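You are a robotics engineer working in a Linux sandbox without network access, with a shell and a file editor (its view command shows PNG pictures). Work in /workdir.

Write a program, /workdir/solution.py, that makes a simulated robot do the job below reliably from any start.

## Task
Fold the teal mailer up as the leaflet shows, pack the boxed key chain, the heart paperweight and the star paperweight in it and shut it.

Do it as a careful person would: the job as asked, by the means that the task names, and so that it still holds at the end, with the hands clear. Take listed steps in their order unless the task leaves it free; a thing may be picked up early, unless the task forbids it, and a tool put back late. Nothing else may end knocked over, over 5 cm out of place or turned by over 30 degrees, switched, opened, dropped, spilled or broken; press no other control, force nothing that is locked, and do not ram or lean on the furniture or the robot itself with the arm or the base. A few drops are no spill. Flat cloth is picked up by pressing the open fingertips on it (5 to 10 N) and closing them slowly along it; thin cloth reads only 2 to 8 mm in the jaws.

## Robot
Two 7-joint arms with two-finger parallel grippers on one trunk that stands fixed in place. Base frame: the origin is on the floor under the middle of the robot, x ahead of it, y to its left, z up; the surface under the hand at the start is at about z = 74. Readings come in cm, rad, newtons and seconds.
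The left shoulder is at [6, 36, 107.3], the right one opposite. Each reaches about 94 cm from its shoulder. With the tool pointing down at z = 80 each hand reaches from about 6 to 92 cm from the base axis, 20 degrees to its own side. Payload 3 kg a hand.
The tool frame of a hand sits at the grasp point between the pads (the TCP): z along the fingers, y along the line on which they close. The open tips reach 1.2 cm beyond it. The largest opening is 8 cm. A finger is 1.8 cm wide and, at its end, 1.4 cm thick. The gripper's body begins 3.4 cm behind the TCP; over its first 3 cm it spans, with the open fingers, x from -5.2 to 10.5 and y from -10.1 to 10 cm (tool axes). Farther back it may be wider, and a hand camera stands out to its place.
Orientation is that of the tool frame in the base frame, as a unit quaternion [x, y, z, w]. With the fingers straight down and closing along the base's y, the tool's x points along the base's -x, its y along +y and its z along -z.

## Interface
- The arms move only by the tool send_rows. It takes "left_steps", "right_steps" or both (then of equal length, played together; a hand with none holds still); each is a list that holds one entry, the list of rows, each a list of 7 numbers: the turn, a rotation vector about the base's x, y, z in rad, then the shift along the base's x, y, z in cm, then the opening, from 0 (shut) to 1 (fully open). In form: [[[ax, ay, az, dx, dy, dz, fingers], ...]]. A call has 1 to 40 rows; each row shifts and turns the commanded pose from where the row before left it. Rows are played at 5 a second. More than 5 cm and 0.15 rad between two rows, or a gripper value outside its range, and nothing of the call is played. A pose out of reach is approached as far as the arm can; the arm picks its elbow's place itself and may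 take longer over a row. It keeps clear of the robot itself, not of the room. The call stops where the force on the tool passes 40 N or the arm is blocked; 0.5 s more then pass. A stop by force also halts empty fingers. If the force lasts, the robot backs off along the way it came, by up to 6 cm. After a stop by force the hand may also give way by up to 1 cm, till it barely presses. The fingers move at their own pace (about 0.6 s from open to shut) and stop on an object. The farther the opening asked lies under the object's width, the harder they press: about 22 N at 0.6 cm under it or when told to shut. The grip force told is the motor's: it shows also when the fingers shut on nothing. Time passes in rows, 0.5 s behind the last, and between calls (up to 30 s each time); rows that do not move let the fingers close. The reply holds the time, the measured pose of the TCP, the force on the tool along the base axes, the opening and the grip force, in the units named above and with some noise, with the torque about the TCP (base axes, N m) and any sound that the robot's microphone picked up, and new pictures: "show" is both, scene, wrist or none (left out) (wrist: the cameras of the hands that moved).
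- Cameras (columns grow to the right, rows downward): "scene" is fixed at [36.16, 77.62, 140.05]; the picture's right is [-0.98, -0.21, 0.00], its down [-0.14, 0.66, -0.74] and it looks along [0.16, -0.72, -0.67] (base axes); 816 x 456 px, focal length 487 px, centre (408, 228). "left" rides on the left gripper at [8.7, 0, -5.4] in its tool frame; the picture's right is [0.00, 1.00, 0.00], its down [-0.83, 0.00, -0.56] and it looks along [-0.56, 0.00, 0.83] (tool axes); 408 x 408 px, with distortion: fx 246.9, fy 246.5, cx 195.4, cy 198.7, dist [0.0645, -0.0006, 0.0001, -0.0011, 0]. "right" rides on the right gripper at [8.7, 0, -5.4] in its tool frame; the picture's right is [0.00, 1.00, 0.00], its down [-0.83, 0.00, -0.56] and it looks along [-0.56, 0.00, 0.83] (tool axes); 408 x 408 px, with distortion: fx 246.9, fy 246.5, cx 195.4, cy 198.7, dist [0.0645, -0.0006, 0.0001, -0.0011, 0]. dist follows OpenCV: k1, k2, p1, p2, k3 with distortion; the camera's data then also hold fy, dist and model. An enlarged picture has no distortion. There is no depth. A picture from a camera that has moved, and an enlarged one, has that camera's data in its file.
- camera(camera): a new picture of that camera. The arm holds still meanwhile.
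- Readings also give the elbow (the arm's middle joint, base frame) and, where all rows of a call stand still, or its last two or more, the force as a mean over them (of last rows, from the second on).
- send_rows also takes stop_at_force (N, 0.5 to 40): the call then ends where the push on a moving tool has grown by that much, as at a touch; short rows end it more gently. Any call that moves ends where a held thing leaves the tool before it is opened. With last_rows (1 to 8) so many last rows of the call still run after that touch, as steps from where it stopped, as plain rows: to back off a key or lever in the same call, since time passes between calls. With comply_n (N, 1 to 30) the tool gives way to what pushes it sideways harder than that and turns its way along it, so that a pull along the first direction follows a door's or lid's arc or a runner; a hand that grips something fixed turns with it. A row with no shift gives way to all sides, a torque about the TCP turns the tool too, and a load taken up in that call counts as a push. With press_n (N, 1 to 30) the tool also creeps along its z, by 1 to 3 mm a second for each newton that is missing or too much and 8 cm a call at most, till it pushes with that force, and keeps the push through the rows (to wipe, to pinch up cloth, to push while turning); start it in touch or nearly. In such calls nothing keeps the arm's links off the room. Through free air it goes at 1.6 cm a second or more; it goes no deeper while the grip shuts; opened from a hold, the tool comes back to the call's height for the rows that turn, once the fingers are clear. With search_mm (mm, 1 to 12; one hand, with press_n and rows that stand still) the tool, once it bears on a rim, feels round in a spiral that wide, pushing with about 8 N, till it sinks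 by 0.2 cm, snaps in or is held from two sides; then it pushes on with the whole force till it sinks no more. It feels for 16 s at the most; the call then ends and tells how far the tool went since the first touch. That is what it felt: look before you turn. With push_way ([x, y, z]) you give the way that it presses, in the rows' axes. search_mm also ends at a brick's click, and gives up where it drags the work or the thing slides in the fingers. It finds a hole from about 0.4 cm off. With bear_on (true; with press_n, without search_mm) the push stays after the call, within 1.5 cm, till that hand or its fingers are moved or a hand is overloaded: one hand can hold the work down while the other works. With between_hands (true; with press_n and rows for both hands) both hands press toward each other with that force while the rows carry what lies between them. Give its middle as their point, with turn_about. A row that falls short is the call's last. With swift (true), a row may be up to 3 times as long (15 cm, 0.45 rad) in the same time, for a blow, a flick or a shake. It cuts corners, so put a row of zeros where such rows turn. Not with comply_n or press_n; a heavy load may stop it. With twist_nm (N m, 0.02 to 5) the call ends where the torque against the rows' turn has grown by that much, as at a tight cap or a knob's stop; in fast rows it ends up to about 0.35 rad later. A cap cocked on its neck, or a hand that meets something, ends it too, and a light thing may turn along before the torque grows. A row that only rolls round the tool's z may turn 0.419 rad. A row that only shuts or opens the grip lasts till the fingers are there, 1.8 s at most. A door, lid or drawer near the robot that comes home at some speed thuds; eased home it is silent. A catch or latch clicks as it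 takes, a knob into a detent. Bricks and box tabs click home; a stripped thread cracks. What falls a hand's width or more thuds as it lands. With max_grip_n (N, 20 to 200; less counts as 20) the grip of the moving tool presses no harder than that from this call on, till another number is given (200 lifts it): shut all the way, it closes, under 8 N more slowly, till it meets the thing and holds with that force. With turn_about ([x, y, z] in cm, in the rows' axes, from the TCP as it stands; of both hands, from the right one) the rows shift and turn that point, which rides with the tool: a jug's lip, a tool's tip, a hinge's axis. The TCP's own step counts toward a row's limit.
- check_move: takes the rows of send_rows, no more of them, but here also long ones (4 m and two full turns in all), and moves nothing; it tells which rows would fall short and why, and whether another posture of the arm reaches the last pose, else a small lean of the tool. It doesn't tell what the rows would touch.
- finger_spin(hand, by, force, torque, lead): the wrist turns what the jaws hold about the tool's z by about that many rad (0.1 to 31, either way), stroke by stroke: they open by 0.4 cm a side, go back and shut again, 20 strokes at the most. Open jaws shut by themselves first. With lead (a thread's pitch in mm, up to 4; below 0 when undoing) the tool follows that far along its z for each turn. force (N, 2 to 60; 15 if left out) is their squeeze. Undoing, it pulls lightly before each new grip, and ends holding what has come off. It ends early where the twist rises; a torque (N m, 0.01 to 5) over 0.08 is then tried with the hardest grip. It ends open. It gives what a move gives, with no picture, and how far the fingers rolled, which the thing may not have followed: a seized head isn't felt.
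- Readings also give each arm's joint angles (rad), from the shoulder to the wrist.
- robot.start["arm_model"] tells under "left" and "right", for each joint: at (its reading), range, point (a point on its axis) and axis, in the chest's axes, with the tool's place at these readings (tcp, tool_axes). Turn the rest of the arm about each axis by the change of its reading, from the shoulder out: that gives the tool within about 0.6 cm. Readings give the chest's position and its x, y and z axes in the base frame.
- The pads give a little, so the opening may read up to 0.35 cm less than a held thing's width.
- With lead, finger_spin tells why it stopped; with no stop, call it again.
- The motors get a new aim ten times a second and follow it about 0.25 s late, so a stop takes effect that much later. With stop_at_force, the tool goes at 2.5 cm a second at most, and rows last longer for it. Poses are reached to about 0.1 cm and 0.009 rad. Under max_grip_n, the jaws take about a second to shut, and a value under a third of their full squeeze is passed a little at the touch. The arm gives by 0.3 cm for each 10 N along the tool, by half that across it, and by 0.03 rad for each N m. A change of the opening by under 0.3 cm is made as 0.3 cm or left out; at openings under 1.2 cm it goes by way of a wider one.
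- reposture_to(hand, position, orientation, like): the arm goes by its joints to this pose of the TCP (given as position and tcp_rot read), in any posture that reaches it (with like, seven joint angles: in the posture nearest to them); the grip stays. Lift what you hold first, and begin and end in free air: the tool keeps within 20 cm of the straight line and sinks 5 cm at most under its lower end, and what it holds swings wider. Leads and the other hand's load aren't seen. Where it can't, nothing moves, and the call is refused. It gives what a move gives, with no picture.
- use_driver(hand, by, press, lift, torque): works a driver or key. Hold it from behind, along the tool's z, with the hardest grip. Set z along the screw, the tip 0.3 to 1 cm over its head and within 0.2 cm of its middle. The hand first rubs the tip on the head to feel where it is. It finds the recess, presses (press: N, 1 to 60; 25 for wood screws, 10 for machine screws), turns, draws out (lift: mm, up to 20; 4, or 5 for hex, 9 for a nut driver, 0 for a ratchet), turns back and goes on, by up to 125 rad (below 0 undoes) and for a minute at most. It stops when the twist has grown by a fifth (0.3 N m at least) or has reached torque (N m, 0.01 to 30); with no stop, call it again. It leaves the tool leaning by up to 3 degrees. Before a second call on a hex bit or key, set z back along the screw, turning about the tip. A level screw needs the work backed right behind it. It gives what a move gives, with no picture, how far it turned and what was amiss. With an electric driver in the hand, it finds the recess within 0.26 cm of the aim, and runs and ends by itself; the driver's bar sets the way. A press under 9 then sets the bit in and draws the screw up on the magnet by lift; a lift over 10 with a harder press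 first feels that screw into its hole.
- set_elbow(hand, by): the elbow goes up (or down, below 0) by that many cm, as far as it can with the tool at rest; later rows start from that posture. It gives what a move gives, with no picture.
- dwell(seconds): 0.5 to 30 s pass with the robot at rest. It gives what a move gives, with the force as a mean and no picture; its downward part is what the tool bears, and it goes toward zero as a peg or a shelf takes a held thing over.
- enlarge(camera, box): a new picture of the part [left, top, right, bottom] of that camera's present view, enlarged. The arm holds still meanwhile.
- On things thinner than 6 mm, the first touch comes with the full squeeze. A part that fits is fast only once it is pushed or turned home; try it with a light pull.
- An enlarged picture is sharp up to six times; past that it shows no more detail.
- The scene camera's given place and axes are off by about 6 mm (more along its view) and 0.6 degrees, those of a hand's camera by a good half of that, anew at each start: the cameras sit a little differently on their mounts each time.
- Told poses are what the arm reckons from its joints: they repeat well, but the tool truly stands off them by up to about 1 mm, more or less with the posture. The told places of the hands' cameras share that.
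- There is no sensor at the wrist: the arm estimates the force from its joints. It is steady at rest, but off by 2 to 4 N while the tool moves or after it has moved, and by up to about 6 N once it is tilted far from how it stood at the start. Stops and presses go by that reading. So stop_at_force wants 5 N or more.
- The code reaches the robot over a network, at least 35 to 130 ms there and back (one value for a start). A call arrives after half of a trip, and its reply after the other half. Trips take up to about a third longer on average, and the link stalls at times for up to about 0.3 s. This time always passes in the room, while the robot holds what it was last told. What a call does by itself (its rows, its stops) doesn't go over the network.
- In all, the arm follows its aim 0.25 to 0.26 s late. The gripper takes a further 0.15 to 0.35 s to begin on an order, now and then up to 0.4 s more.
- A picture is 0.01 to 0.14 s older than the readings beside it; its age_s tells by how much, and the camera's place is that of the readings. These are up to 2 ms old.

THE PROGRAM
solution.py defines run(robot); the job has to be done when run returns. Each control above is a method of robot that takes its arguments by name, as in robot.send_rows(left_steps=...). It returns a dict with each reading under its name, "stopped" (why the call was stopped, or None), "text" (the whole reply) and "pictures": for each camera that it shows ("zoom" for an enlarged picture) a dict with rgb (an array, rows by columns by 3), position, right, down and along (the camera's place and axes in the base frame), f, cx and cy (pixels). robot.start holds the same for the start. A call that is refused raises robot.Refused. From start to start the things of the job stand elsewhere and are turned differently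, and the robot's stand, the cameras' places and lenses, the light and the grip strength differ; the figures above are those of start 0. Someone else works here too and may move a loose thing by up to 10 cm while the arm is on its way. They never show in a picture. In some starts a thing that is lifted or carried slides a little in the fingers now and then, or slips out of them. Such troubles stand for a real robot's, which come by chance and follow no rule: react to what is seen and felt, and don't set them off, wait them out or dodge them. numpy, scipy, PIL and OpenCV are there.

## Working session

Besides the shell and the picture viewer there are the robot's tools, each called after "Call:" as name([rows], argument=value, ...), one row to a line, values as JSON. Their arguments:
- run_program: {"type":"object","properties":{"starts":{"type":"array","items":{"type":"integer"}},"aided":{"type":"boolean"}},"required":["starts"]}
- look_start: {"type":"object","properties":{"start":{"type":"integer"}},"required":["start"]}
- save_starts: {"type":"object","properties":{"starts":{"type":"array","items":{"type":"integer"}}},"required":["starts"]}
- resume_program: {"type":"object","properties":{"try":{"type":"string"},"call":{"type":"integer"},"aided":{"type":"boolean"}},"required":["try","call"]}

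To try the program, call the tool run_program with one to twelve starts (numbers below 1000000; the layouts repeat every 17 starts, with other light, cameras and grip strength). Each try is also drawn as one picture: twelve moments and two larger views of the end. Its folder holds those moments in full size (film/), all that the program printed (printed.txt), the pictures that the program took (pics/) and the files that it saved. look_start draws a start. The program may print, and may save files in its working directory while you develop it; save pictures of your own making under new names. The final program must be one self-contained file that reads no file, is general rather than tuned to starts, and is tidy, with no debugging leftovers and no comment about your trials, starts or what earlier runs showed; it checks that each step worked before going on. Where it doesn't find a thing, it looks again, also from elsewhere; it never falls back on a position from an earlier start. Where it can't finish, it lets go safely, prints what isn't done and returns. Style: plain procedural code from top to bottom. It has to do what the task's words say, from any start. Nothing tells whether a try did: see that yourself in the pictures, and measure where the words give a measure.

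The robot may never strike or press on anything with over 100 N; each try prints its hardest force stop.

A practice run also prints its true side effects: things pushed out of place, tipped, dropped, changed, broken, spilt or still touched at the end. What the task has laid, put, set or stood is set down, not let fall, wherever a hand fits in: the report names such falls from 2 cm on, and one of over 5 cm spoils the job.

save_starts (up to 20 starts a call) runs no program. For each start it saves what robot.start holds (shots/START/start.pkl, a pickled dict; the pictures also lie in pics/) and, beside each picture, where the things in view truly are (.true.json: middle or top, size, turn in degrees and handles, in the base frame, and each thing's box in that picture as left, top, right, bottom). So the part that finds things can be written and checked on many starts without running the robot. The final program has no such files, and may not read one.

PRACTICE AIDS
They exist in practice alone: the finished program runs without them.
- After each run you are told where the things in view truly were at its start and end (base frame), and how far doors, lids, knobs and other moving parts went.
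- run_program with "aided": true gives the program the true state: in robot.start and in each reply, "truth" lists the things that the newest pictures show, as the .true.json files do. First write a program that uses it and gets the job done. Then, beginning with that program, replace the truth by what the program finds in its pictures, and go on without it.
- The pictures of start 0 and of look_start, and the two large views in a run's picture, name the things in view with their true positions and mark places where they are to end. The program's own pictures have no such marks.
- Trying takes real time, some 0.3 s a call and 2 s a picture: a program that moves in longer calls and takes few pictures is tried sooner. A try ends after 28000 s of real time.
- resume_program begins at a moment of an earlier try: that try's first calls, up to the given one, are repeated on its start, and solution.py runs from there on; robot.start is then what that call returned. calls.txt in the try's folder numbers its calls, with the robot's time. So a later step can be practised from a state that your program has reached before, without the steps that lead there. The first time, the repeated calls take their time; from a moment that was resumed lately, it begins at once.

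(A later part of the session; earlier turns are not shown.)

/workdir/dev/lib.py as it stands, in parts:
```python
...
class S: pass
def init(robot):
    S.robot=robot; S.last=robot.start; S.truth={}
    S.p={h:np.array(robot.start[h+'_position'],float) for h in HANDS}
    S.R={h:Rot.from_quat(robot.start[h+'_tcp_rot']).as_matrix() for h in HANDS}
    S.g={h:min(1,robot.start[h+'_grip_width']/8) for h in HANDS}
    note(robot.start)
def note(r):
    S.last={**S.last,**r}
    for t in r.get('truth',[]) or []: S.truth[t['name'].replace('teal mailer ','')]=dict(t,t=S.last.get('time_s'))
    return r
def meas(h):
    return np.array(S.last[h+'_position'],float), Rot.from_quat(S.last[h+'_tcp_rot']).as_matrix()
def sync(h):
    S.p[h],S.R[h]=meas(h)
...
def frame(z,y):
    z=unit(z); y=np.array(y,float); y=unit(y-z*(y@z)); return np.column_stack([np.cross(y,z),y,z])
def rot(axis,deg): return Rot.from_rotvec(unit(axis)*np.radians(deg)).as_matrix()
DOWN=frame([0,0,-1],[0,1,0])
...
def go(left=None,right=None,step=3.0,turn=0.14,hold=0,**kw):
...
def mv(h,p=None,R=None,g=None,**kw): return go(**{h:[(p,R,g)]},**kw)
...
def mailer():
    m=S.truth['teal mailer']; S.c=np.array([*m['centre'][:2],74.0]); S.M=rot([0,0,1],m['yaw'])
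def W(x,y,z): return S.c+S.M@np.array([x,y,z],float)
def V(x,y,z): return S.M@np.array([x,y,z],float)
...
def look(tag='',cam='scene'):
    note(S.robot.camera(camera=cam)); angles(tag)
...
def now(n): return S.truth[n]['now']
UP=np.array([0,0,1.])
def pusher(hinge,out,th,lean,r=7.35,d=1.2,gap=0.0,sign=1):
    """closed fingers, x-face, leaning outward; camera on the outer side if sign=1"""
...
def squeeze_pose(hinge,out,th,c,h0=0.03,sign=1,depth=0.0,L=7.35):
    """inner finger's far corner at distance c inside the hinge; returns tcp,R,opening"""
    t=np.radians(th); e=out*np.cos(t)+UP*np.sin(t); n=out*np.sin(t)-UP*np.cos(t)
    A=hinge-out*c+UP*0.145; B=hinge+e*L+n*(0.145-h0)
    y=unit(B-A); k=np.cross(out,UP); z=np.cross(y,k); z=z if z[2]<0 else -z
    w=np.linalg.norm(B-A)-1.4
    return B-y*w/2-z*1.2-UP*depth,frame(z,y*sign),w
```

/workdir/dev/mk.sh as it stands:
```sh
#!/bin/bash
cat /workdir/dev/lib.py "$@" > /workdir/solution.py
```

```bash
cd /workdir
cat >> dev/lib.py <<'E'
def tell(tag,h,*names):
    m=S.truth['teal mailer']
    print(tag,'err',S.M.T@(meas(h)[0]-S.p[h]),'F',S.last[h+'_ft_force'],'w',S.last[h+'_grip_width'],S.last[h+'_gripper_force'],m['centre'],m['yaw'],m['tilt'],[now(n) for n in names])
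def squeeze_lift(h,hinge,out,L,name,top=48,sign=-1,depth=1.0,verbose=True):
    c=min(1.75,9.1-L) if L>7 else 2.4
    p,R,w=squeeze_pose(hinge,out,0,c,h0=0.1,sign=sign,L=L); y=R[:,1]*sign
    p=p+y*0.14
    mv(h,p+UP*4,R,min(1,(w+0.28)/8)); sync(h); mv(h,p+UP*1,R)
    mv(h,p-UP*depth,step=0.3)
    p,R,w=squeeze_pose(hinge,out,0,c,h0=0.1,sign=sign,L=L,depth=depth); g=w-0.5
    mv(h,p,R,g/8,hold=3); tell('sq',h,name)
    way=[]
    for a in np.arange(3,top+0.1,3):
        p,R,w=squeeze_pose(hinge,out,a,c-0.15,h0=0.1,sign=sign,depth=depth,L=L)
        if g>w-0.3: g-=0.31
        way.append((p,R,g/8))
        if verbose and a%12==0: go(**{h:way}); way=[]; tell(a,h,name)
    if way: go(**{h:way})
    tell('top',h,name)
    mv(h,S.p[h]+UP*0.6+y*0.4,None,1,hold=3,step=0.3); tell('open',h,name)
    mv(h,S.p[h]-S.R[h][:,2]*3+UP*2,step=1.5); tell('off',h,name)
E
cat > dev/e10.py <<'E'
def run(robot):
    init(robot); mailer(); h='right'; N='front wall'
    hinge=W(4,-6.15,0.145); out=V(0,-1,0)
    mv('left',[45,45,105]); mv(h,W(4,-10,10),frame([0,0,-1],V(0,1,0))); look()
    squeeze_lift(h,hinge,out,7.35,N)
    if now(N)<12: return
    mailer(); hinge=W(3,-6.15,0.145)
    mv(h,W(3,-17,12),frame([0,0,-1],V(-1,0,0)),0)
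    RL=rot(V(1,0,0),-33)@frame([0,0,-1],V(1,0,0))
    go(left=[(W(0,2.0,8),RL,1),(W(0,2.0,2.6),RL,1)],right=[(*pusher(hinge,out,35,35,gap=3),0)]); mv('left',W(0,2.0,1.1),step=0.3)
    def P(a,**k): return (*pusher(hinge,out,a,35,**k),None)
    def fold(a1,wait=0):
        a0=now(N)
        p,R,_=P(max(a0,20)); go(right=[(p+out*1.5,R,None),(p,R,None)],step=1)
        go(right=[P(a) for a in np.linspace(max(20,a0),a1,int((a1-a0)/7)+2)],hold=2); tell(('at',a1),h,N)
        if wait: note(robot.dwell(seconds=wait)); tell('waited',h,N)
        go(right=[P(a) for a in np.linspace(a1,max(a1-50,20),9)]); tell('back',h,N)
    fold(60); fold(90); fold(120); fold(120,15); 
    note(robot.dwell(seconds=10)); tell('10s',h,N)
    fold(135); look()
    mv('right',S.p['right']+out*3+UP*8); mv('left',S.p['left']+UP*1,step=0.3);  mv('left',S.p['left']+V(0,8,8)); mv('left',[45,45,105],DOWN)
    mailer(); hinge=W(4,-6.15,0.145)
    def Q(a,r=5.5):
        a=np.radians(a); e=out*np.cos(a)+UP*np.sin(a); n=out*np.sin(a)-UP*np.cos(a)
        return hinge+e*r,frame(-e,-n)
    a=now(N); p,R=Q(a,13); mv(h,p,R,0.3); sync(h); mv(h,*Q(a),step=1.5); mv(h,None,None,0,hold=4); tell('pinch',h,N)
    for b in (75,60):
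        go(right=[(*Q(x),None) for x in np.linspace(a,b,8)[1:]]); tell(b,h,N)
        mv(h,None,None,0.8,hold=3); tell('open',h,N); a=now(N)
        mv(h,*Q(a),step=1.5); mv(h,None,None,0,hold=4)
    for b in (100,115):
        go(right=[(*Q(x),None) for x in np.linspace(a,b,8)[1:]]); tell(b,h,N)
        mv(h,None,None,0.8,hold=3); tell('open',h,N); a=now(N)
        mv(h,*Q(a),step=1.5); mv(h,None,None,0,hold=4)
E
dev/mk.sh dev/e10.py
```

```text
(no output)
```

Call:
run_program(starts=[9], aided=true)

```text
start 9: the program ran to its end; ended at 19 s after 13 calls; force stops 0; side effects: none; picture: runs/016_start9/film.png
truly, at the start (base frame, cm): teal mailer middle [56.5, 16.8, 74.1], turned 1.0 degrees; boxed key chain middle [43.6, -11.7, 74.8], turned -73.0 degrees; teal mailer inside top [56.5, 17.2, 74.3], turned 1.0 degrees; heart paperweight middle [42.2, -21.9, 74.8], turned 13.0 degrees; star paperweight middle [63.8, -19.8, 74.8], turned 103.0 degrees; teal mailer left back ear middle [44.1, 26.3, 74.1], turned to 0.0 degrees (shut 90.0, open 0.0); teal mailer left outer wall middle [43.0, 16.7, 74.1], turned to 0.0 degrees (shut 90.0, open 0.0); teal mailer back wall middle [56.4, 26.6, 74.1], turned to -0.0 degrees (shut 90.0, open 0.0); teal mailer left wall top middle [39.0, 16.6, 74.1], turned to 0.0 degrees (shut 90.0, open 0.0); teal mailer left lid wing middle [44.9, 36.1, 74.1], turned to 0.0 degrees (shut 90.0, open 0.0); teal mailer left inner wall middle [35.1, 16.6, 74.1], turned to 0.0 degrees (shut 90.0, open 0.0); teal mailer left front ear middle [44.3, 7.0, 74.1], turned to -0.0 degrees (shut 90.0, open 0.0); teal mailer lid middle [56.3, 36.2, 74.1], turned to -0.0 degrees (shut 90.0, open 0.0); teal mailer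 front wall middle [56.6, 7.0, 74.1], turned to 0.0 degrees (shut 90.0, open 0.0); teal mailer right back ear middle [68.7, 26.6, 74.1], turned to 0.0 degrees (shut 90.0, open 0.0); teal mailer right outer wall middle [70.0, 16.9, 74.1], turned to 0.0 degrees (shut 90.0, open 0.0)
truly, at the end (base frame, cm): teal mailer middle [56.6, 17.4, 74.2], turned 1.0 degrees; boxed key chain middle [43.6, -11.7, 74.8], turned -73.0 degrees; teal mailer inside top [56.6, 17.8, 74.3], turned 1.0 degrees; heart paperweight middle [42.2, -21.9, 74.8], turned 13.0 degrees; star paperweight middle [63.8, -19.8, 74.8], turned 103.0 degrees; teal mailer front wall middle [56.8, 7.6, 74.2], turned to 1.1 degrees (shut 90.0, open 0.0); teal mailer right front ear middle [69.0, 8.0, 74.2], turned to 0.1 degrees (shut 90.0, open 0.0); teal mailer right outer wall middle [70.1, 17.6, 74.2], turned to 0.1 degrees (shut 90.0, open 0.0); teal mailer right wall top middle [74.1, 17.7, 74.2], turned to -0.0 degrees (shut 90.0, open 0.0); teal mailer left front ear middle [44.5, 7.5, 74.2], turned to 0.1 degrees (shut 90.0, open 0.0); teal mailer back wall middle [56.4, 27.2, 74.2], turned to 0.0 degrees (shut 90.0, open 0.0); teal mailer left outer wall middle [43.1, 17.1, 74.2], turned to -0.0 degrees (shut 90.0, open 0.0); teal mailer right inner wall middle [78.0, 17.8, 74.2], turned to -0.0 degrees (shut 90.0, open 0.0); teal mailer right back ear middle [68.6, 27.3, 74.2], turned to 0.2 degrees (shut 90.0, open 0.0); teal mailer left wall top middle [39.1, 17.0, 74.2], turned to 0.0 degrees (shut 90.0, open 0.0); teal mailer left back ear middle [44.1, 26.8, 74.2], turned to 0.1 degrees (shut 90.0, open 0.0)
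truly, parts that move: teal mailer left back ear turns from 90 (shut) to 0 (open) degrees: 0 at the start, 0 to 0.1 on the way, 0.1 at the end; teal mailer left outer wall turns from 90 (shut) to 0 (open) degrees: 0 at the start, 0 to 0 on the way, -0 at the end; teal mailer back wall turns from 90 (shut) to 0 (open) degrees: -0 at the start, -0 to -0 on the way, 0 at the end; teal mailer left wall top turns from 90 (shut) to 0 (open) degrees: 0 at the start, 0 to 0 on the way, 0 at the end; teal mailer left lid wing turns from 90 (shut) to 0 (open) degrees: 0 at the start, 0 to 0 on the way, 0 at the end; teal mailer left inner wall turns from 90 (shut) to 0 (open) degrees: 0 at the start, 0 to 0 on the way, 0 at the end; teal mailer left front ear turns from 90 (shut) to 0 (open) degrees: -0 at the start, -0 to 0.1 on the way, 0.1 at the end; teal mailer lid turns from 90 (shut) to 0 (open) degrees: -0 at the start, -0 to -0 on the way, -0 at the end
 {} [([56.5, 16.8, 74.1], 1.0, 0)]
sq err [0.07 0.02 0.95] F [-5.9, -6.2, 19.2] w 7.19 1.1 [56.6, 17.0, 74.2] 1.0 0 [0.0]
12.0 err [0.15 0.21 0.7 ] F [-0.6, 0.6, 11.4] w 6.86 0.0 [56.6, 17.1, 74.1] 1.0 0 [1.2]
24.0 err [0.15 0.17 0.7 ] F [-1.0, -1.0, 12.0] w 6.8 0.2 [56.6, 17.1, 74.1] 1.0 0 [1.2]
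36.0 err [0.14 0.1  0.66] F [-1.8, -4.2, 12.4] w 6.7 0.1 [56.6, 17.1, 74.1] 1.0 0 [1.2]
48.0 err [0.24 0.   0.62] F [1.5, -4.1, 12.2] w 6.7 0.1 [56.7, 17.2, 74.1] 1.0 0 [1.2]
top err [0.24 0.   0.62] F [1.5, -4.1, 12.2] w 6.7 0.1 [56.7, 17.2, 74.1] 1.0 0 [1.2]
open err [0.16 0.18 0.4 ] F [2.0, 1.4, 8.7] w 7.95 0.1 [56.6, 17.4, 74.1] 1.0 0 [1.1]
  SHORT right [-0.08 -1.07 -2.03] right hand out of reach, approached as far as the arm can: row 3 (row 3: the arm is stretched; short by 0.9 cm and 0.0 rad)
  TEXT right hand out of reach, approached as far as the arm can: row 3 (row 3: the arm is stretched; short by 0.9 cm and 0.0 rad)
off err [0. 0. 0.] F [-0.1, -0.5, -0.5] w 7.99 0.1 [56.6, 17.4, 74.2] 1.0 0 [1.1]
```

```bash
cd /workdir; head -c 1800 $(ls -d runs/* | tail -1)/printed.txt | cut -c1-200
```

```text
 {} [([56.5, 16.8, 74.1], 1.0, 0)]
sq err [0.07 0.02 0.95] F [-5.9, -6.2, 19.2] w 7.19 1.1 [56.6, 17.0, 74.2] 1.0 0 [0.0]
12.0 err [0.15 0.21 0.7 ] F [-0.6, 0.6, 11.4] w 6.86 0.0 [56.6, 17.1, 74.1] 1.0 0 [1.2]
24.0 err [0.15 0.17 0.7 ] F [-1.0, -1.0, 12.0] w 6.8 0.2 [56.6, 17.1, 74.1] 1.0 0 [1.2]
36.0 err [0.14 0.1  0.66] F [-1.8, -4.2, 12.4] w 6.7 0.1 [56.6, 17.1, 74.1] 1.0 0 [1.2]
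48.0 err [0.24 0.   0.62] F [1.5, -4.1, 12.2] w 6.7 0.1 [56.7, 17.2, 74.1] 1.0 0 [1.2]
top err [0.24 0.   0.62] F [1.5, -4.1, 12.2] w 6.7 0.1 [56.7, 17.2, 74.1] 1.0 0 [1.2]
open err [0.16 0.18 0.4 ] F [2.0, 1.4, 8.7] w 7.95 0.1 [56.6, 17.4, 74.1] 1.0 0 [1.1]
  SHORT right [-0.08 -1.07 -2.03] right hand out of reach, approached as far as the arm can: row 3 (row 3: the arm is stretched; short by 0.9 cm and 0.0 rad)
  TEXT right hand out of reach, approached as far as the arm can: row 3 (row 3: the arm is stretched; short by 0.9 cm and 0.0 rad)
off err [0. 0. 0.] F [-0.1, -0.5, -0.5] w 7.99 0.1 [56.6, 17.4, 74.2] 1.0 0 [1.1]
```

```bash
cd /workdir; ls; ls dev runs; cat dev/lib.py
```

```text
dev
pics
runs
shots
solution.py
start0
tmp
dev:
e1.py
e10.py
e2.py
e3.py
e4.py
e5.py
e6.py
e7.py
e8.py
e9.py
lib.py
mk.sh
ortho.py
sheet.py

runs:
002_start0
003_start13
004_start5
005_start5
006_start9
007_start9
008_start9
009_start9
010_start9
011_start9
012_start9
013_start9
014_start9
015_start9
016_start9
import numpy as np, cv2, pickle
from scipy.spatial.transform import Rotation as Rot
np.set_printoptions(precision=2, suppress=True, linewidth=200)
HANDS=('left','right')
class S: pass
def init(robot):
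    S.robot=robot; S.last=robot.start; S.truth={}
    S.p={h:np.array(robot.start[h+'_position'],float) for h in HANDS}
    S.R={h:Rot.from_quat(robot.start[h+'_tcp_rot']).as_matrix() for h in HANDS}
    S.g={h:min(1,robot.start[h+'_grip_width']/8) for h in HANDS}
    note(robot.start)
def note(r):
    S.last={**S.last,**r}
    for t in r.get('truth',[]) or []: S.truth[t['name'].replace('teal mailer ','')]=dict(t,t=S.last.get('time_s'))
    return r
def meas(h):
    return np.array(S.last[h+'_position'],float), Rot.from_quat(S.last[h+'_tcp_rot']).as_matrix()
def sync(h):
    S.p[h],S.R[h]=meas(h)
def unit(v):
    v=np.array(v,float); return v/np.linalg.norm(v)
def frame(z,y):
    z=unit(z); y=np.array(y,float); y=unit(y-z*(y@z)); return np.column_stack([np.cross(y,z),y,z])
def rot(axis,deg): return Rot.from_rotvec(unit(axis)*np.radians(deg)).as_matrix()
DOWN=frame([0,0,-1],[0,1,0])
def rows_for(h,way,step,turn):
    p,R,g=S.p[h],S.R[h],S.g[h]; rows=[]
    for (q,Q,gg) in way:
        q=p if q is None else np.array(q,float); Q=R if Q is None else Q; g=g if gg is None else gg
        rv=Rot.from_matrix(Q@R.T).as_rotvec(); d=q-p
        n=max(1,int(np.ceil(max(np.linalg.norm(d)/step,np.linalg.norm(rv)/turn)-1e-6)))
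        rows+=[[*map(float,rv/n),*map(float,d/n),float(g)]]*n
        p,R=q,Q
    return rows,p,R,g
def go(left=None,right=None,step=3.0,turn=0.14,hold=0,**kw):
    plan={}
    for h,w in (('left',left),('right',right)):
        if w is not None: plan[h]=list(rows_for(h,w,step,turn))
    n=max(len(v[0]) for v in plan.values())+hold
    for v in plan.values(): v[0]=v[0]+[[0.]*6+[float(v[3])]]*(n-len(v[0]))
    show=kw.pop('show',None)
    for i in range(0,n,40):
        a={h+'_steps':[v[0][i:i+40]] for h,v in plan.items()}
        if show and i+40>=n: a['show']=show
        r=note(S.robot.send_rows(**a,**kw))
        if r['stopped']: break
    for h,v in plan.items():
        S.g[h]=v[3]
        if r['stopped'] or kw.get('press_n') or kw.get('comply_n'): sync(h)
        else: S.p[h],S.R[h]=v[1],v[2]
        if not r['stopped'] and np.linalg.norm(meas(h)[0]-S.p[h])>1.2:
            print('  SHORT',h,meas(h)[0]-S.p[h],extra(r)); sync(h)
    if r['stopped']: print('  STOP',r['stopped'][:260])
    x=extra(r)
    if x and not r['stopped']: print('  TEXT',x[:300])
    return r
def mv(h,p=None,R=None,g=None,**kw): return go(**{h:[(p,R,g)]},**kw)
def st(h,tag=''):
    p,R=meas(h); r=S.last
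    print(tag,h,'p',p,'err',p-S.p[h],'rerr %.3f'%np.linalg.norm(Rot.from_matrix(R@S.R[h].T).as_rotvec()),'F',r[h+'_ft_force'],'w',r[h+'_grip_width'],'q',r[h+'_joint angles'])
def angles(tag=''):
    t=S.last.get('time_s')
    print(tag,{n:v['now'] for n,v in S.truth.items() if 'now' in v and v['t']==t and abs(v['now'])>0.5}, [(v['centre'],v['yaw'],v['tilt']) for n,v in S.truth.items() if n=='teal mailer' and v['t']==t])
def mailer():
    m=S.truth['teal mailer']; S.c=np.array([*m['centre'][:2],74.0]); S.M=rot([0,0,1],m['yaw'])
def W(x,y,z): return S.c+S.M@np.array([x,y,z],float)
def V(x,y,z): return S.M@np.array([x,y,z],float)
def camto(h,pos,along,right):
    Rc=np.column_stack([unit(right),np.cross(unit(along),unit(right)),unit(along)])
    Tc=np.column_stack([[0,1,0],[-0.8267,0,-0.5627],[-0.5627,0,0.8267]])
    R=Rc@Tc.T; R=Rot.from_matrix(R).as_matrix()
    return np.array(pos)-R@np.array([8.7,0,-5.4]),R
def arc(hinge,out,r,a0,a1,off,n=None):
    n=n or max(1,int(abs(a1-a0)/6)); way=[]
    for a in np.radians(np.linspace(a0,a1,n+1)[1:]):
        way.append((hinge+out*r*np.cos(a)+np.array([0,0,r*np.sin(a)])+off,None,None))
    return way
def look(tag='',cam='scene'):
    note(S.robot.camera(camera=cam)); angles(tag)
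def brief(tag=''):
    r=S.last; t=r.get('time_s'); m=S.truth['teal mailer']
    print(tag,'FL',r['left_ft_force'],'FR',r['right_ft_force'],{n.replace('left ','L').replace('right ','R'):v['now'] for n,v in S.truth.items() if 'now' in v and v['t']==t and abs(v['now'])>0.5},m['centre'],m['yaw'],m['tilt'])

def extra(r):
    return ' | '.join(l for l in r['text'].split('\n') if not l.startswith(('time_s','left_','right_','chest','left joints','right joints','truth','stops so far')))
class Abort(Exception): pass
def now(n): return S.truth[n]['now']
UP=np.array([0,0,1.])
def pusher(hinge,out,th,lean,r=7.35,d=1.2,gap=0.0,sign=1):
    """closed fingers, x-face, leaning outward; camera on the outer side if sign=1"""
    t,l=np.radians(th),np.radians(lean)
    e=out*np.cos(t)+UP*np.sin(t); n=out*np.sin(t)-UP*np.cos(t)
    z=-out*np.sin(l)-UP*np.cos(l); x=out*np.cos(l)-UP*np.sin(l)
    corner=hinge+e*r+z*d if th+lean<90 else hinge+e*(r-d)
    corner=corner+n*(0.145+gap)
    R=frame(z,np.cross(z,x*sign))
    return corner+x*0.9-z*1.2,R
def squeeze_pose(hinge,out,th,c,h0=0.03,sign=1,depth=0.0,L=7.35):
    """inner finger's far corner at distance c inside the hinge; returns tcp,R,opening"""
    t=np.radians(th); e=out*np.cos(t)+UP*np.sin(t); n=out*np.sin(t)-UP*np.cos(t)
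    A=hinge-out*c+UP*0.145; B=hinge+e*L+n*(0.145-h0)
    y=unit(B-A); k=np.cross(out,UP); z=np.cross(y,k); z=z if z[2]<0 else -z
    w=np.linalg.norm(B-A)-1.4
    return B-y*w/2-z*1.2-UP*depth,frame(z,y*sign),w
def tell(tag,h,*names):
    m=S.truth['teal mailer']
    print(tag,'err',S.M.T@(meas(h)[0]-S.p[h]),'F',S.last[h+'_ft_force'],'w',S.last[h+'_grip_width'],S.last[h+'_gripper_force'],m['centre'],m['yaw'],m['tilt'],[now(n) for n in names])
def squeeze_lift(h,hinge,out,L,name,top=48,sign=-1,depth=1.0,verbose=True):
    c=min(1.75,9.1-L) if L>7 else 2.4
    p,R,w=squeeze_pose(hinge,out,0,c,h0=0.1,sign=sign,L=L); y=R[:,1]*sign
    p=p+y*0.14
    mv(h,p+UP*4,R,min(1,(w+0.28)/8)); sync(h); mv(h,p+UP*1,R)
    mv(h,p-UP*depth,step=0.3)
    p,R,w=squeeze_pose(hinge,out,0,c,h0=0.1,sign=sign,L=L,depth=depth); g=w-0.5
    mv(h,p,R,g/8,hold=3); tell('sq',h,name)
    way=[]
    for a in np.arange(3,top+0.1,3):
        p,R,w=squeeze_pose(hinge,out,a,c-0.15,h0=0.1,sign=sign,depth=depth,L=L)
        if g>w-0.3: g-=0.31
        way.append((p,R,g/8))
        if verbose and a%12==0: go(**{h:way}); way=[]; tell(a,h,name)
    if way: go(**{h:way})
    tell('top',h,name)
    mv(h,S.p[h]+UP*0.6+y*0.4,None,1,hold=3,step=0.3); tell('open',h,name)
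    mv(h,S.p[h]-S.R[h][:,2]*3+UP*2,step=1.5); tell('off',h,name)
```

```bash
cd /workdir; cat dev/e9.py; echo ------; cat dev/e10.py; cat dev/mk.sh; cat dev/sheet.py; cat dev/ortho.py
```

```text
def run(robot):
    init(robot); mailer(); h='right'
    mv('left',[45,40,105])
    def tell(tag):
        m=S.truth['teal mailer']
        print(tag,'p',meas(h)[0],'err',meas(h)[0]-S.p[h],'F',S.last[h+'_ft_force'],'w',S.last[h+'_grip_width'],S.last[h+'_gripper_force'],m['centre'],m['yaw'],now('front wall'))
    for d in (0.15,0.5):
        mailer(); R=frame([0,0,-1],V(0,1,0))
        mv(h,W(0,0,5),R,1); sync(h); mv(h,W(0,0,2.2),R); 
        if d<0.2: look()
        mv(h,W(0,0,1.49-d),step=0.25,hold=2); tell('press')
        for k in range(3):
            r=mv(h,S.p[h]+V(0,-0.5,0),step=0.25); tell('drag')
            if r['stopped']: break
        mv(h,S.p[h]+UP*2,step=1); tell('up')
    mailer(); hinge=W(4,-6.15,0.145); out=V(0,-1,0)
    p,R,w=squeeze_pose(hinge,out,0,1.75,h0=0.1,sign=-1)
    mv(h,p+UP*2,R,1); sync(h); mv(h,p+UP*1,R,1)
    mv(h,p-UP*1.0,step=0.25,hold=2); tell('down')
    for g in (7.6,7.3,7.0):
        mv(h,None,None,g/8,hold=3); tell(g)
    for a in (3,6,10,15,20,27,35,45):
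        p,R,w=squeeze_pose(hinge,out,a,1.35,h0=0.1,sign=-1,depth=1.0)
        mv(h,p,R,None,step=0.5,turn=0.05); tell(a)
        if now('front wall')<a-5: break
    mv(h,None,None,1,hold=4); tell('open')
    mv(h,S.p[h]+UP*5,step=1); tell('off')
------
def run(robot):
    init(robot); mailer(); h='right'; N='front wall'
    hinge=W(4,-6.15,0.145); out=V(0,-1,0)
    mv('left',[45,45,105]); mv(h,W(4,-10,10),frame([0,0,-1],V(0,1,0))); look()
    squeeze_lift(h,hinge,out,7.35,N)
    if now(N)<12: return
    mailer(); hinge=W(3,-6.15,0.145)
    mv(h,W(3,-17,12),frame([0,0,-1],V(-1,0,0)),0)
    RL=rot(V(1,0,0),-33)@frame([0,0,-1],V(1,0,0))
    go(left=[(W(0,2.0,8),RL,1),(W(0,2.0,2.6),RL,1)],right=[(*pusher(hinge,out,35,35,gap=3),0)]); mv('left',W(0,2.0,1.1),step=0.3)
    def P(a,**k): return (*pusher(hinge,out,a,35,**k),None)
    def fold(a1,wait=0):
        a0=now(N)
        p,R,_=P(max(a0,20)); go(right=[(p+out*1.5,R,None),(p,R,None)],step=1)
        go(right=[P(a) for a in np.linspace(max(20,a0),a1,int((a1-a0)/7)+2)],hold=2); tell(('at',a1),h,N)
        if wait: note(robot.dwell(seconds=wait)); tell('waited',h,N)
        go(right=[P(a) for a in np.linspace(a1,max(a1-50,20),9)]); tell('back',h,N)
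    fold(60); fold(90); fold(120); fold(120,15); 
    note(robot.dwell(seconds=10)); tell('10s',h,N)
    fold(135); look()
    mv('right',S.p['right']+out*3+UP*8); mv('left',S.p['left']+UP*1,step=0.3);  mv('left',S.p['left']+V(0,8,8)); mv('left',[45,45,105],DOWN)
    mailer(); hinge=W(4,-6.15,0.145)
    def Q(a,r=5.5):
        a=np.radians(a); e=out*np.cos(a)+UP*np.sin(a); n=out*np.sin(a)-UP*np.cos(a)
        return hinge+e*r,frame(-e,-n)
    a=now(N); p,R=Q(a,13); mv(h,p,R,0.3); sync(h); mv(h,*Q(a),step=1.5); mv(h,None,None,0,hold=4); tell('pinch',h,N)
    for b in (75,60):
        go(right=[(*Q(x),None) for x in np.linspace(a,b,8)[1:]]); tell(b,h,N)
        mv(h,None,None,0.8,hold=3); tell('open',h,N); a=now(N)
        mv(h,*Q(a),step=1.5); mv(h,None,None,0,hold=4)
    for b in (100,115):
        go(right=[(*Q(x),None) for x in np.linspace(a,b,8)[1:]]); tell(b,h,N)
        mv(h,None,None,0.8,hold=3); tell('open',h,N); a=now(N)
        mv(h,*Q(a),step=1.5); mv(h,None,None,0,hold=4)
#!/bin/bash
cat /workdir/dev/lib.py "$@" > /workdir/solution.py
import sys,glob,os
from PIL import Image,ImageDraw
# usage: sheet.py run cols width name...
run=sorted(glob.glob(f'/workdir/runs/{sys.argv[1]}*'))[-1]; cols=int(sys.argv[2]); w=int(sys.argv[3])
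fs=[]
for n in sys.argv[4:]:
    g=sorted(glob.glob(f'{run}/pics/{n}*.png')+glob.glob(f'{run}/{n}*.png'))
    fs+=g
ims=[Image.open(f).convert('RGB') for f in fs]
ims=[i.resize((w,int(w*i.size[1]/i.size[0])),Image.LANCZOS) for i in ims]
rows=[ims[i:i+cols] for i in range(0,len(ims),cols)]
Wd=Image.new('RGB',(w*cols,sum(max(i.size[1] for i in r) for r in rows)));y=0;k=0
for r in rows:
    for j,i in enumerate(r):
        ImageDraw.Draw(i).text((3,3),os.path.basename(fs[k]),fill=(255,0,0));k+=1
        Wd.paste(i,(j*w,y))
    y+=max(i.size[1] for i in r)
Wd.save('/workdir/tmp/a.png');print(len(fs),Wd.size)
import json,numpy as np,cv2
def load(f):
    c=json.load(open(f.replace('.png','.json'))); c['rgb']=cv2.imread(f)[:,:,::-1]
    for k in ('position','right','down','along'): c[k]=np.array(c[k],float)
    return c
def proj(c,P):
    d=P-c['position']; z=d@c['along']; x=d@c['right']/z; y=d@c['down']/z
    if 'dist' in c:
        k1,k2,p1,p2,k3=c['dist']; r=x*x+y*y; s=1+k1*r+k2*r*r+k3*r**3
        x,y=x*s+2*p1*x*y+p2*(r+2*x*x), y*s+p1*(r+2*y*y)+2*p2*x*y
    return np.stack([c['f']*x+c['cx'],c.get('fy',c['f'])*y+c['cy']],-1)
def ortho(c,ctr,yaw,box,res,z):
    xs=np.arange(box[0],box[1],1/res); ys=np.arange(box[3],box[2],-1/res); X,Y=np.meshgrid(xs,ys); a=np.radians(yaw)
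    P=np.stack([ctr[0]+X*np.cos(a)-Y*np.sin(a),ctr[1]+X*np.sin(a)+Y*np.cos(a),0*X+z],-1)
    uv=proj(c,P).astype(np.float32)
    return cv2.remap(np.ascontiguousarray(c['rgb']),uv[...,0],uv[...,1],cv2.INTER_CUBIC)
```

View /workdir/start0/pics/000_scene.png

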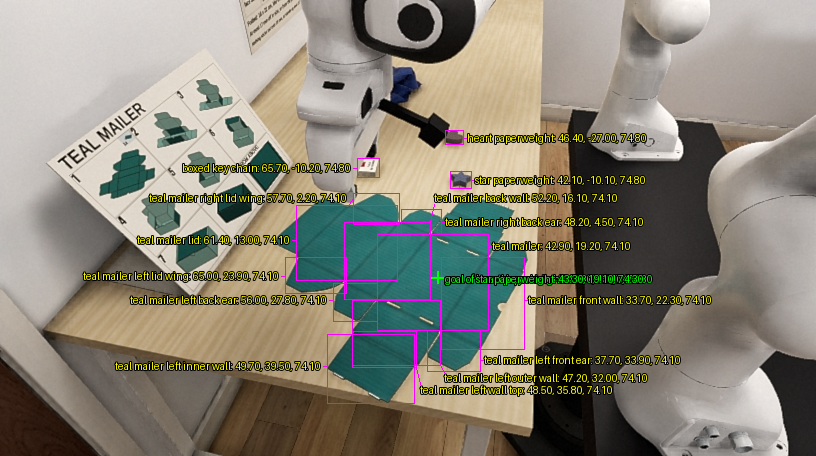

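```bash
cd /workdir; ls tmp runs/015_start9 runs/015_start9/film runs/015_start9/pics; cat runs/015_start9/printed.txt; cat shots/9/pics/000_scene.true.json | head -c 6000
```

```text
runs/015_start9:
calls.txt
film
film.png
pics
printed.txt
solution.py

runs/015_start9/film:
00_0s.png
01_6s.png
02_6s.png
03_7s.png
04_12s.png
05_18s.png
06_18s.png
07_24s.png
08_30s.png
09_36s.png
10_36s.png
11_41s.png

runs/015_start9/pics:
000_left.json
000_left.png
000_right.json
000_right.png
000_scene.json
000_scene.png
005_scene.json
005_scene.png

tmp:
a.png
geo.py
m0.png
m1.png
m2.png
o.py
 {} [([56.5, 16.8, 74.1], 1.0, 0)]
press p [56.57 16.76 75.48] err [ 0.07 -0.04  0.14] F [-1.4, -2.0, 5.0] w 7.99 0.1 [56.5, 16.8, 74.1] 1.0 0.0
drag p [56.5  16.37 75.48] err [-0.01  0.07  0.14] F [-0.9, 1.2, 4.1] w 7.99 0.1 [56.5, 16.6, 74.1] 1.0 0.0
drag p [56.52 15.92 75.49] err [0.   0.12 0.15] F [-0.8, 1.5, 3.8] w 7.99 0.1 [56.5, 16.3, 74.1] 1.0 0.0
drag p [56.51 15.29 75.47] err [-0.02 -0.01  0.13] F [-1.1, 1.5, 4.7] w 7.99 0.0 [56.5, 16.0, 74.1] 1.0 0.0
up p [56.57 15.17 77.23] err [ 0.04 -0.13 -0.11] F [-0.4, 0.1, 0.1] w 7.99 0.1 [56.5, 16.0, 74.2] 1.0 0.0
press p [56.53 16.09 75.46] err [0.03 0.09 0.47] F [-3.4, -3.0, 11.0] w 7.99 0.1 [56.5, 16.0, 74.1] 1.0 0.0
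drag p [56.54 15.78 75.46] err [0.03 0.28 0.47] F [-1.3, 1.6, 9.4] w 7.99 0.0 [56.5, 15.9, 74.1] 1.0 0.0
drag p [56.52 15.23 75.46] err [0.   0.23 0.47] F [-1.6, 2.3, 8.8] w 7.99 0.0 [56.5, 15.7, 74.1] 1.0 0.0
drag p [56.51 14.81 75.47] err [-0.02  0.31  0.48] F [-1.5, 3.1, 8.2] w 7.99 0.1 [56.5, 15.5, 74.1] 1.0 0.0
up p [56.47 14.49 76.94] err [-0.06 -0.01 -0.05] F [-0.1, -0.7, 1.1] w 7.99 0.2 [56.5, 15.5, 74.1] 1.0 0.0
down p [60.79  5.95 75.32] err [0.12 0.05 0.94] F [-6.5, -5.3, 17.6] w 7.95 0.0 [56.6, 15.5, 74.1] 1.0 0.0
7.6 p [60.82  6.05 75.33] err [0.15 0.15 0.95] F [-2.8, -2.0, 15.9] w 7.75 3.8 [56.6, 15.6, 74.1] 1.0 0.0
7.3 p [60.85  5.99 75.33] err [0.18 0.09 0.95] F [-3.8, -3.4, 16.5] w 7.62 7.6 [56.6, 15.6, 74.2] 1.0 0.0
7.0 p [60.88  5.97 75.33] err [0.21 0.07 0.95] F [-2.6, -3.6, 16.2] w 7.33 8.1 [56.6, 15.7, 74.2] 1.0 0.2
3 p [60.88  6.02 75.49] err [0.21 0.27 0.89] F [-1.4, -1.9, 13.7] w 7.29 7.7 [56.6, 15.7, 74.2] 1.0 2.3
6 p [60.9   6.05 75.65] err [0.23 0.23 0.83] F [-2.3, -1.5, 14.1] w 7.29 7.6 [56.6, 15.7, 74.1] 1.0 4.8
10 p [60.89  6.16 75.9 ] err [0.22 0.23 0.79] F [-0.3, -1.2, 12.5] w 7.26 7.1 [56.6, 15.7, 74.1] 1.0 8.5
15 p [60.9   6.27 76.2 ] err [0.24 0.18 0.74] F [-0.3, -1.8, 11.1] w 7.23 6.2 [56.6, 15.7, 74.1] 1.0 13.0
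20 p [60.9   6.45 76.54] err [0.24 0.16 0.74] F [-0.3, -2.4, 11.7] w 7.19 5.2 [56.6, 15.7, 74.1] 1.0 17.9
27 p [60.88  6.75 77.  ] err [0.22 0.15 0.76] F [-2.8, -5.4, 14.5] w 7.13 3.3 [56.6, 15.7, 74.1] 1.0 24.6
35 p [60.84  7.26 77.46] err [0.19 0.23 0.76] F [-0.4, -2.2, 12.6] w 6.86 0.0 [56.6, 15.7, 74.1] 1.0 6.0
open p [60.97  7.31 77.78] err [0.32 0.28 1.08] F [-0.1, -1.3, 4.0] w 7.95 0.1 [56.7, 16.0, 74.2] 1.0 6.0
off p [60.71  7.   81.72] err [ 0.06 -0.03  0.02] F [-0.2, -0.8, -1.1] w 7.99 0.1 [56.6, 15.9, 74.2] 1.0 6.0
{"time_s": 0.0, "things": [{"name": "teal mailer", "centre": [56.5, 16.8, 74.1], "size": [19.6, 12.3, 0.3], "yaw": 1.0, "tilt": 0, "foot_top_z": [74.0, 74.3], "box": [306, 203, 431, 293]}, {"name": "boxed key chain", "centre": [43.6, -11.7, 74.8], "size": [5.2, 8.0, 1.6], "yaw": -73.0, "tilt": 0, "foot_top_z": [74.0, 75.6], "box": [481, 167, 525, 197]}, {"name": "teal mailer inside", "top": [56.5, 17.2, 74.3], "size": [15.2, 9.6], "yaw": 1.0}, {"name": "heart paperweight", "centre": [42.2, -21.9, 74.8], "size": [4.6, 4.4, 1.6], "yaw": 13.0, "tilt": 0, "foot_top_z": [74.0, 75.6], "box": [518, 148, 541, 168]}, {"name": "star paperweight", "centre": [63.8, -19.8, 74.8], "size": [4.8, 4.5, 1.6], "yaw": 103.0, "tilt": 0, "foot_top_z": [74.0, 75.6]}, {"name": "teal mailer left back ear", "centre": [44.1, 26.3, 74.1], "handles": [[42.0, 25.9, 74.1]], "moves": "turns", "axis": [-0.01, 1.0, 0.0], "pivot": [46.9, 26.6, 74.1], "now": 0.0, "shut_open": [90.0, 0.0], "box": [368, 293, 418, 331]}, {"name": "teal mailer left outer wall", "centre": [43.0, 16.7, 74.1], "moves": "turns", "axis": [-0.01, 1.0, 0.0], "pivot": [46.7, 16.7, 74.1], "now": 0.0, "shut_open": [90.0, 0.0], "box": [394, 246, 467, 314]}, {"name": "teal mailer back wall", "centre": [56.4, 26.6, 74.1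], "moves": "turns", "axis": [1.0, 0.01, 0.0], "pivot": [56.4, 22.9, 74.1], "now": -0.0, "shut_open": [90.0, 0.0], "box": [281, 243, 392, 322]}, {"name": "teal mailer left wall top", "centre": [39.0, 16.6, 74.1], "moves": "turns", "axis": [-0.01, 1.0, 0.0], "pivot": [39.4, 16.6, 74.1], "now": 0.0, "shut_open": [90.0, 0.0], "box": [431, 265, 468, 314]}, {"name": "teal mailer left lid wing", "centre": [44.9, 36.1, 74.1], "handles": [[42.0, 37.3, 74.1]], "moves": "turns", "axis": [-0.01, 1.0, 0.0], "pivot": [47.6, 36.0, 74.1], "now": 0.0, "shut_open": [90.0, 0.0], "box": [319, 321, 376, 383]}, {"name": "teal mailer left inner wall", "centre": [35.1, 16.6, 74.1], "handles": [[32.3, 16.5, 74.1]], "moves": "turns", "axis": [-0.01, 1.0, 0.0], "pivot": [38.7, 16.6, 74.1], "now": 0.0, "shut_open": [90.0, 0.0], "box": [434, 267, 503, 333]}, {"name": "teal mailer left front ear", "centre": [44.3, 7.0, 74.1], "handles": [[42.2, 7.4, 74.1]], "moves": "turns", "axis": [-0.01, 1.0, 0.0], "pivot": [47.1, 6.8, 74.1], "now": -0.0, "shut_open": [90.0, 0.0], "box": [431, 222, 471, 258]}, {"name": "teal mailer lid", "centre": [56.3, 36.2, 74.1], "moves": "turns", "axis": [1.0, 0.01, 0.0], "pivot": [56.4, 30.2, 74.1], "now": -0.0, "shut_open": [90.0, 0.0], "box": [235, 272, 363, 376]}, {"name": "teal mailer front wall", "centre": [56.6, 7.0, 74.1], "moves": "turns", "axis": [-1.0, -0.01, 0.0], "pivot": [56.6, 10.7, 74.1], "now": 0.0, "shut_open": [90.0, 0.0], "box": [349, 182, 450, 245]}, {"name": "teal mailer right back ear", "centre": [68.7, 26.6, 74.1], "handles": [[70.8, 26.2, 74.1]], "moves": "turns", "axis": [0.01, -1.0, 0.0], "pivot": [65.9, 26.8, 74.1], "now": 0.0, "shut_open": [90.0, 0.0], "box": [264, 232, 307, 268]}, {"name": "teal mailer right outer wall", "centre": [70.0, 16.9, 74.1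], "moves": "turns", "axis": [0.01, -1.0, 0.0], "pivot": [66.3, 16.9, 74.1], "now": 0.0, "shut_open": [90.0, 0.0], "box": [277, 188, 347, 243]}]}
```

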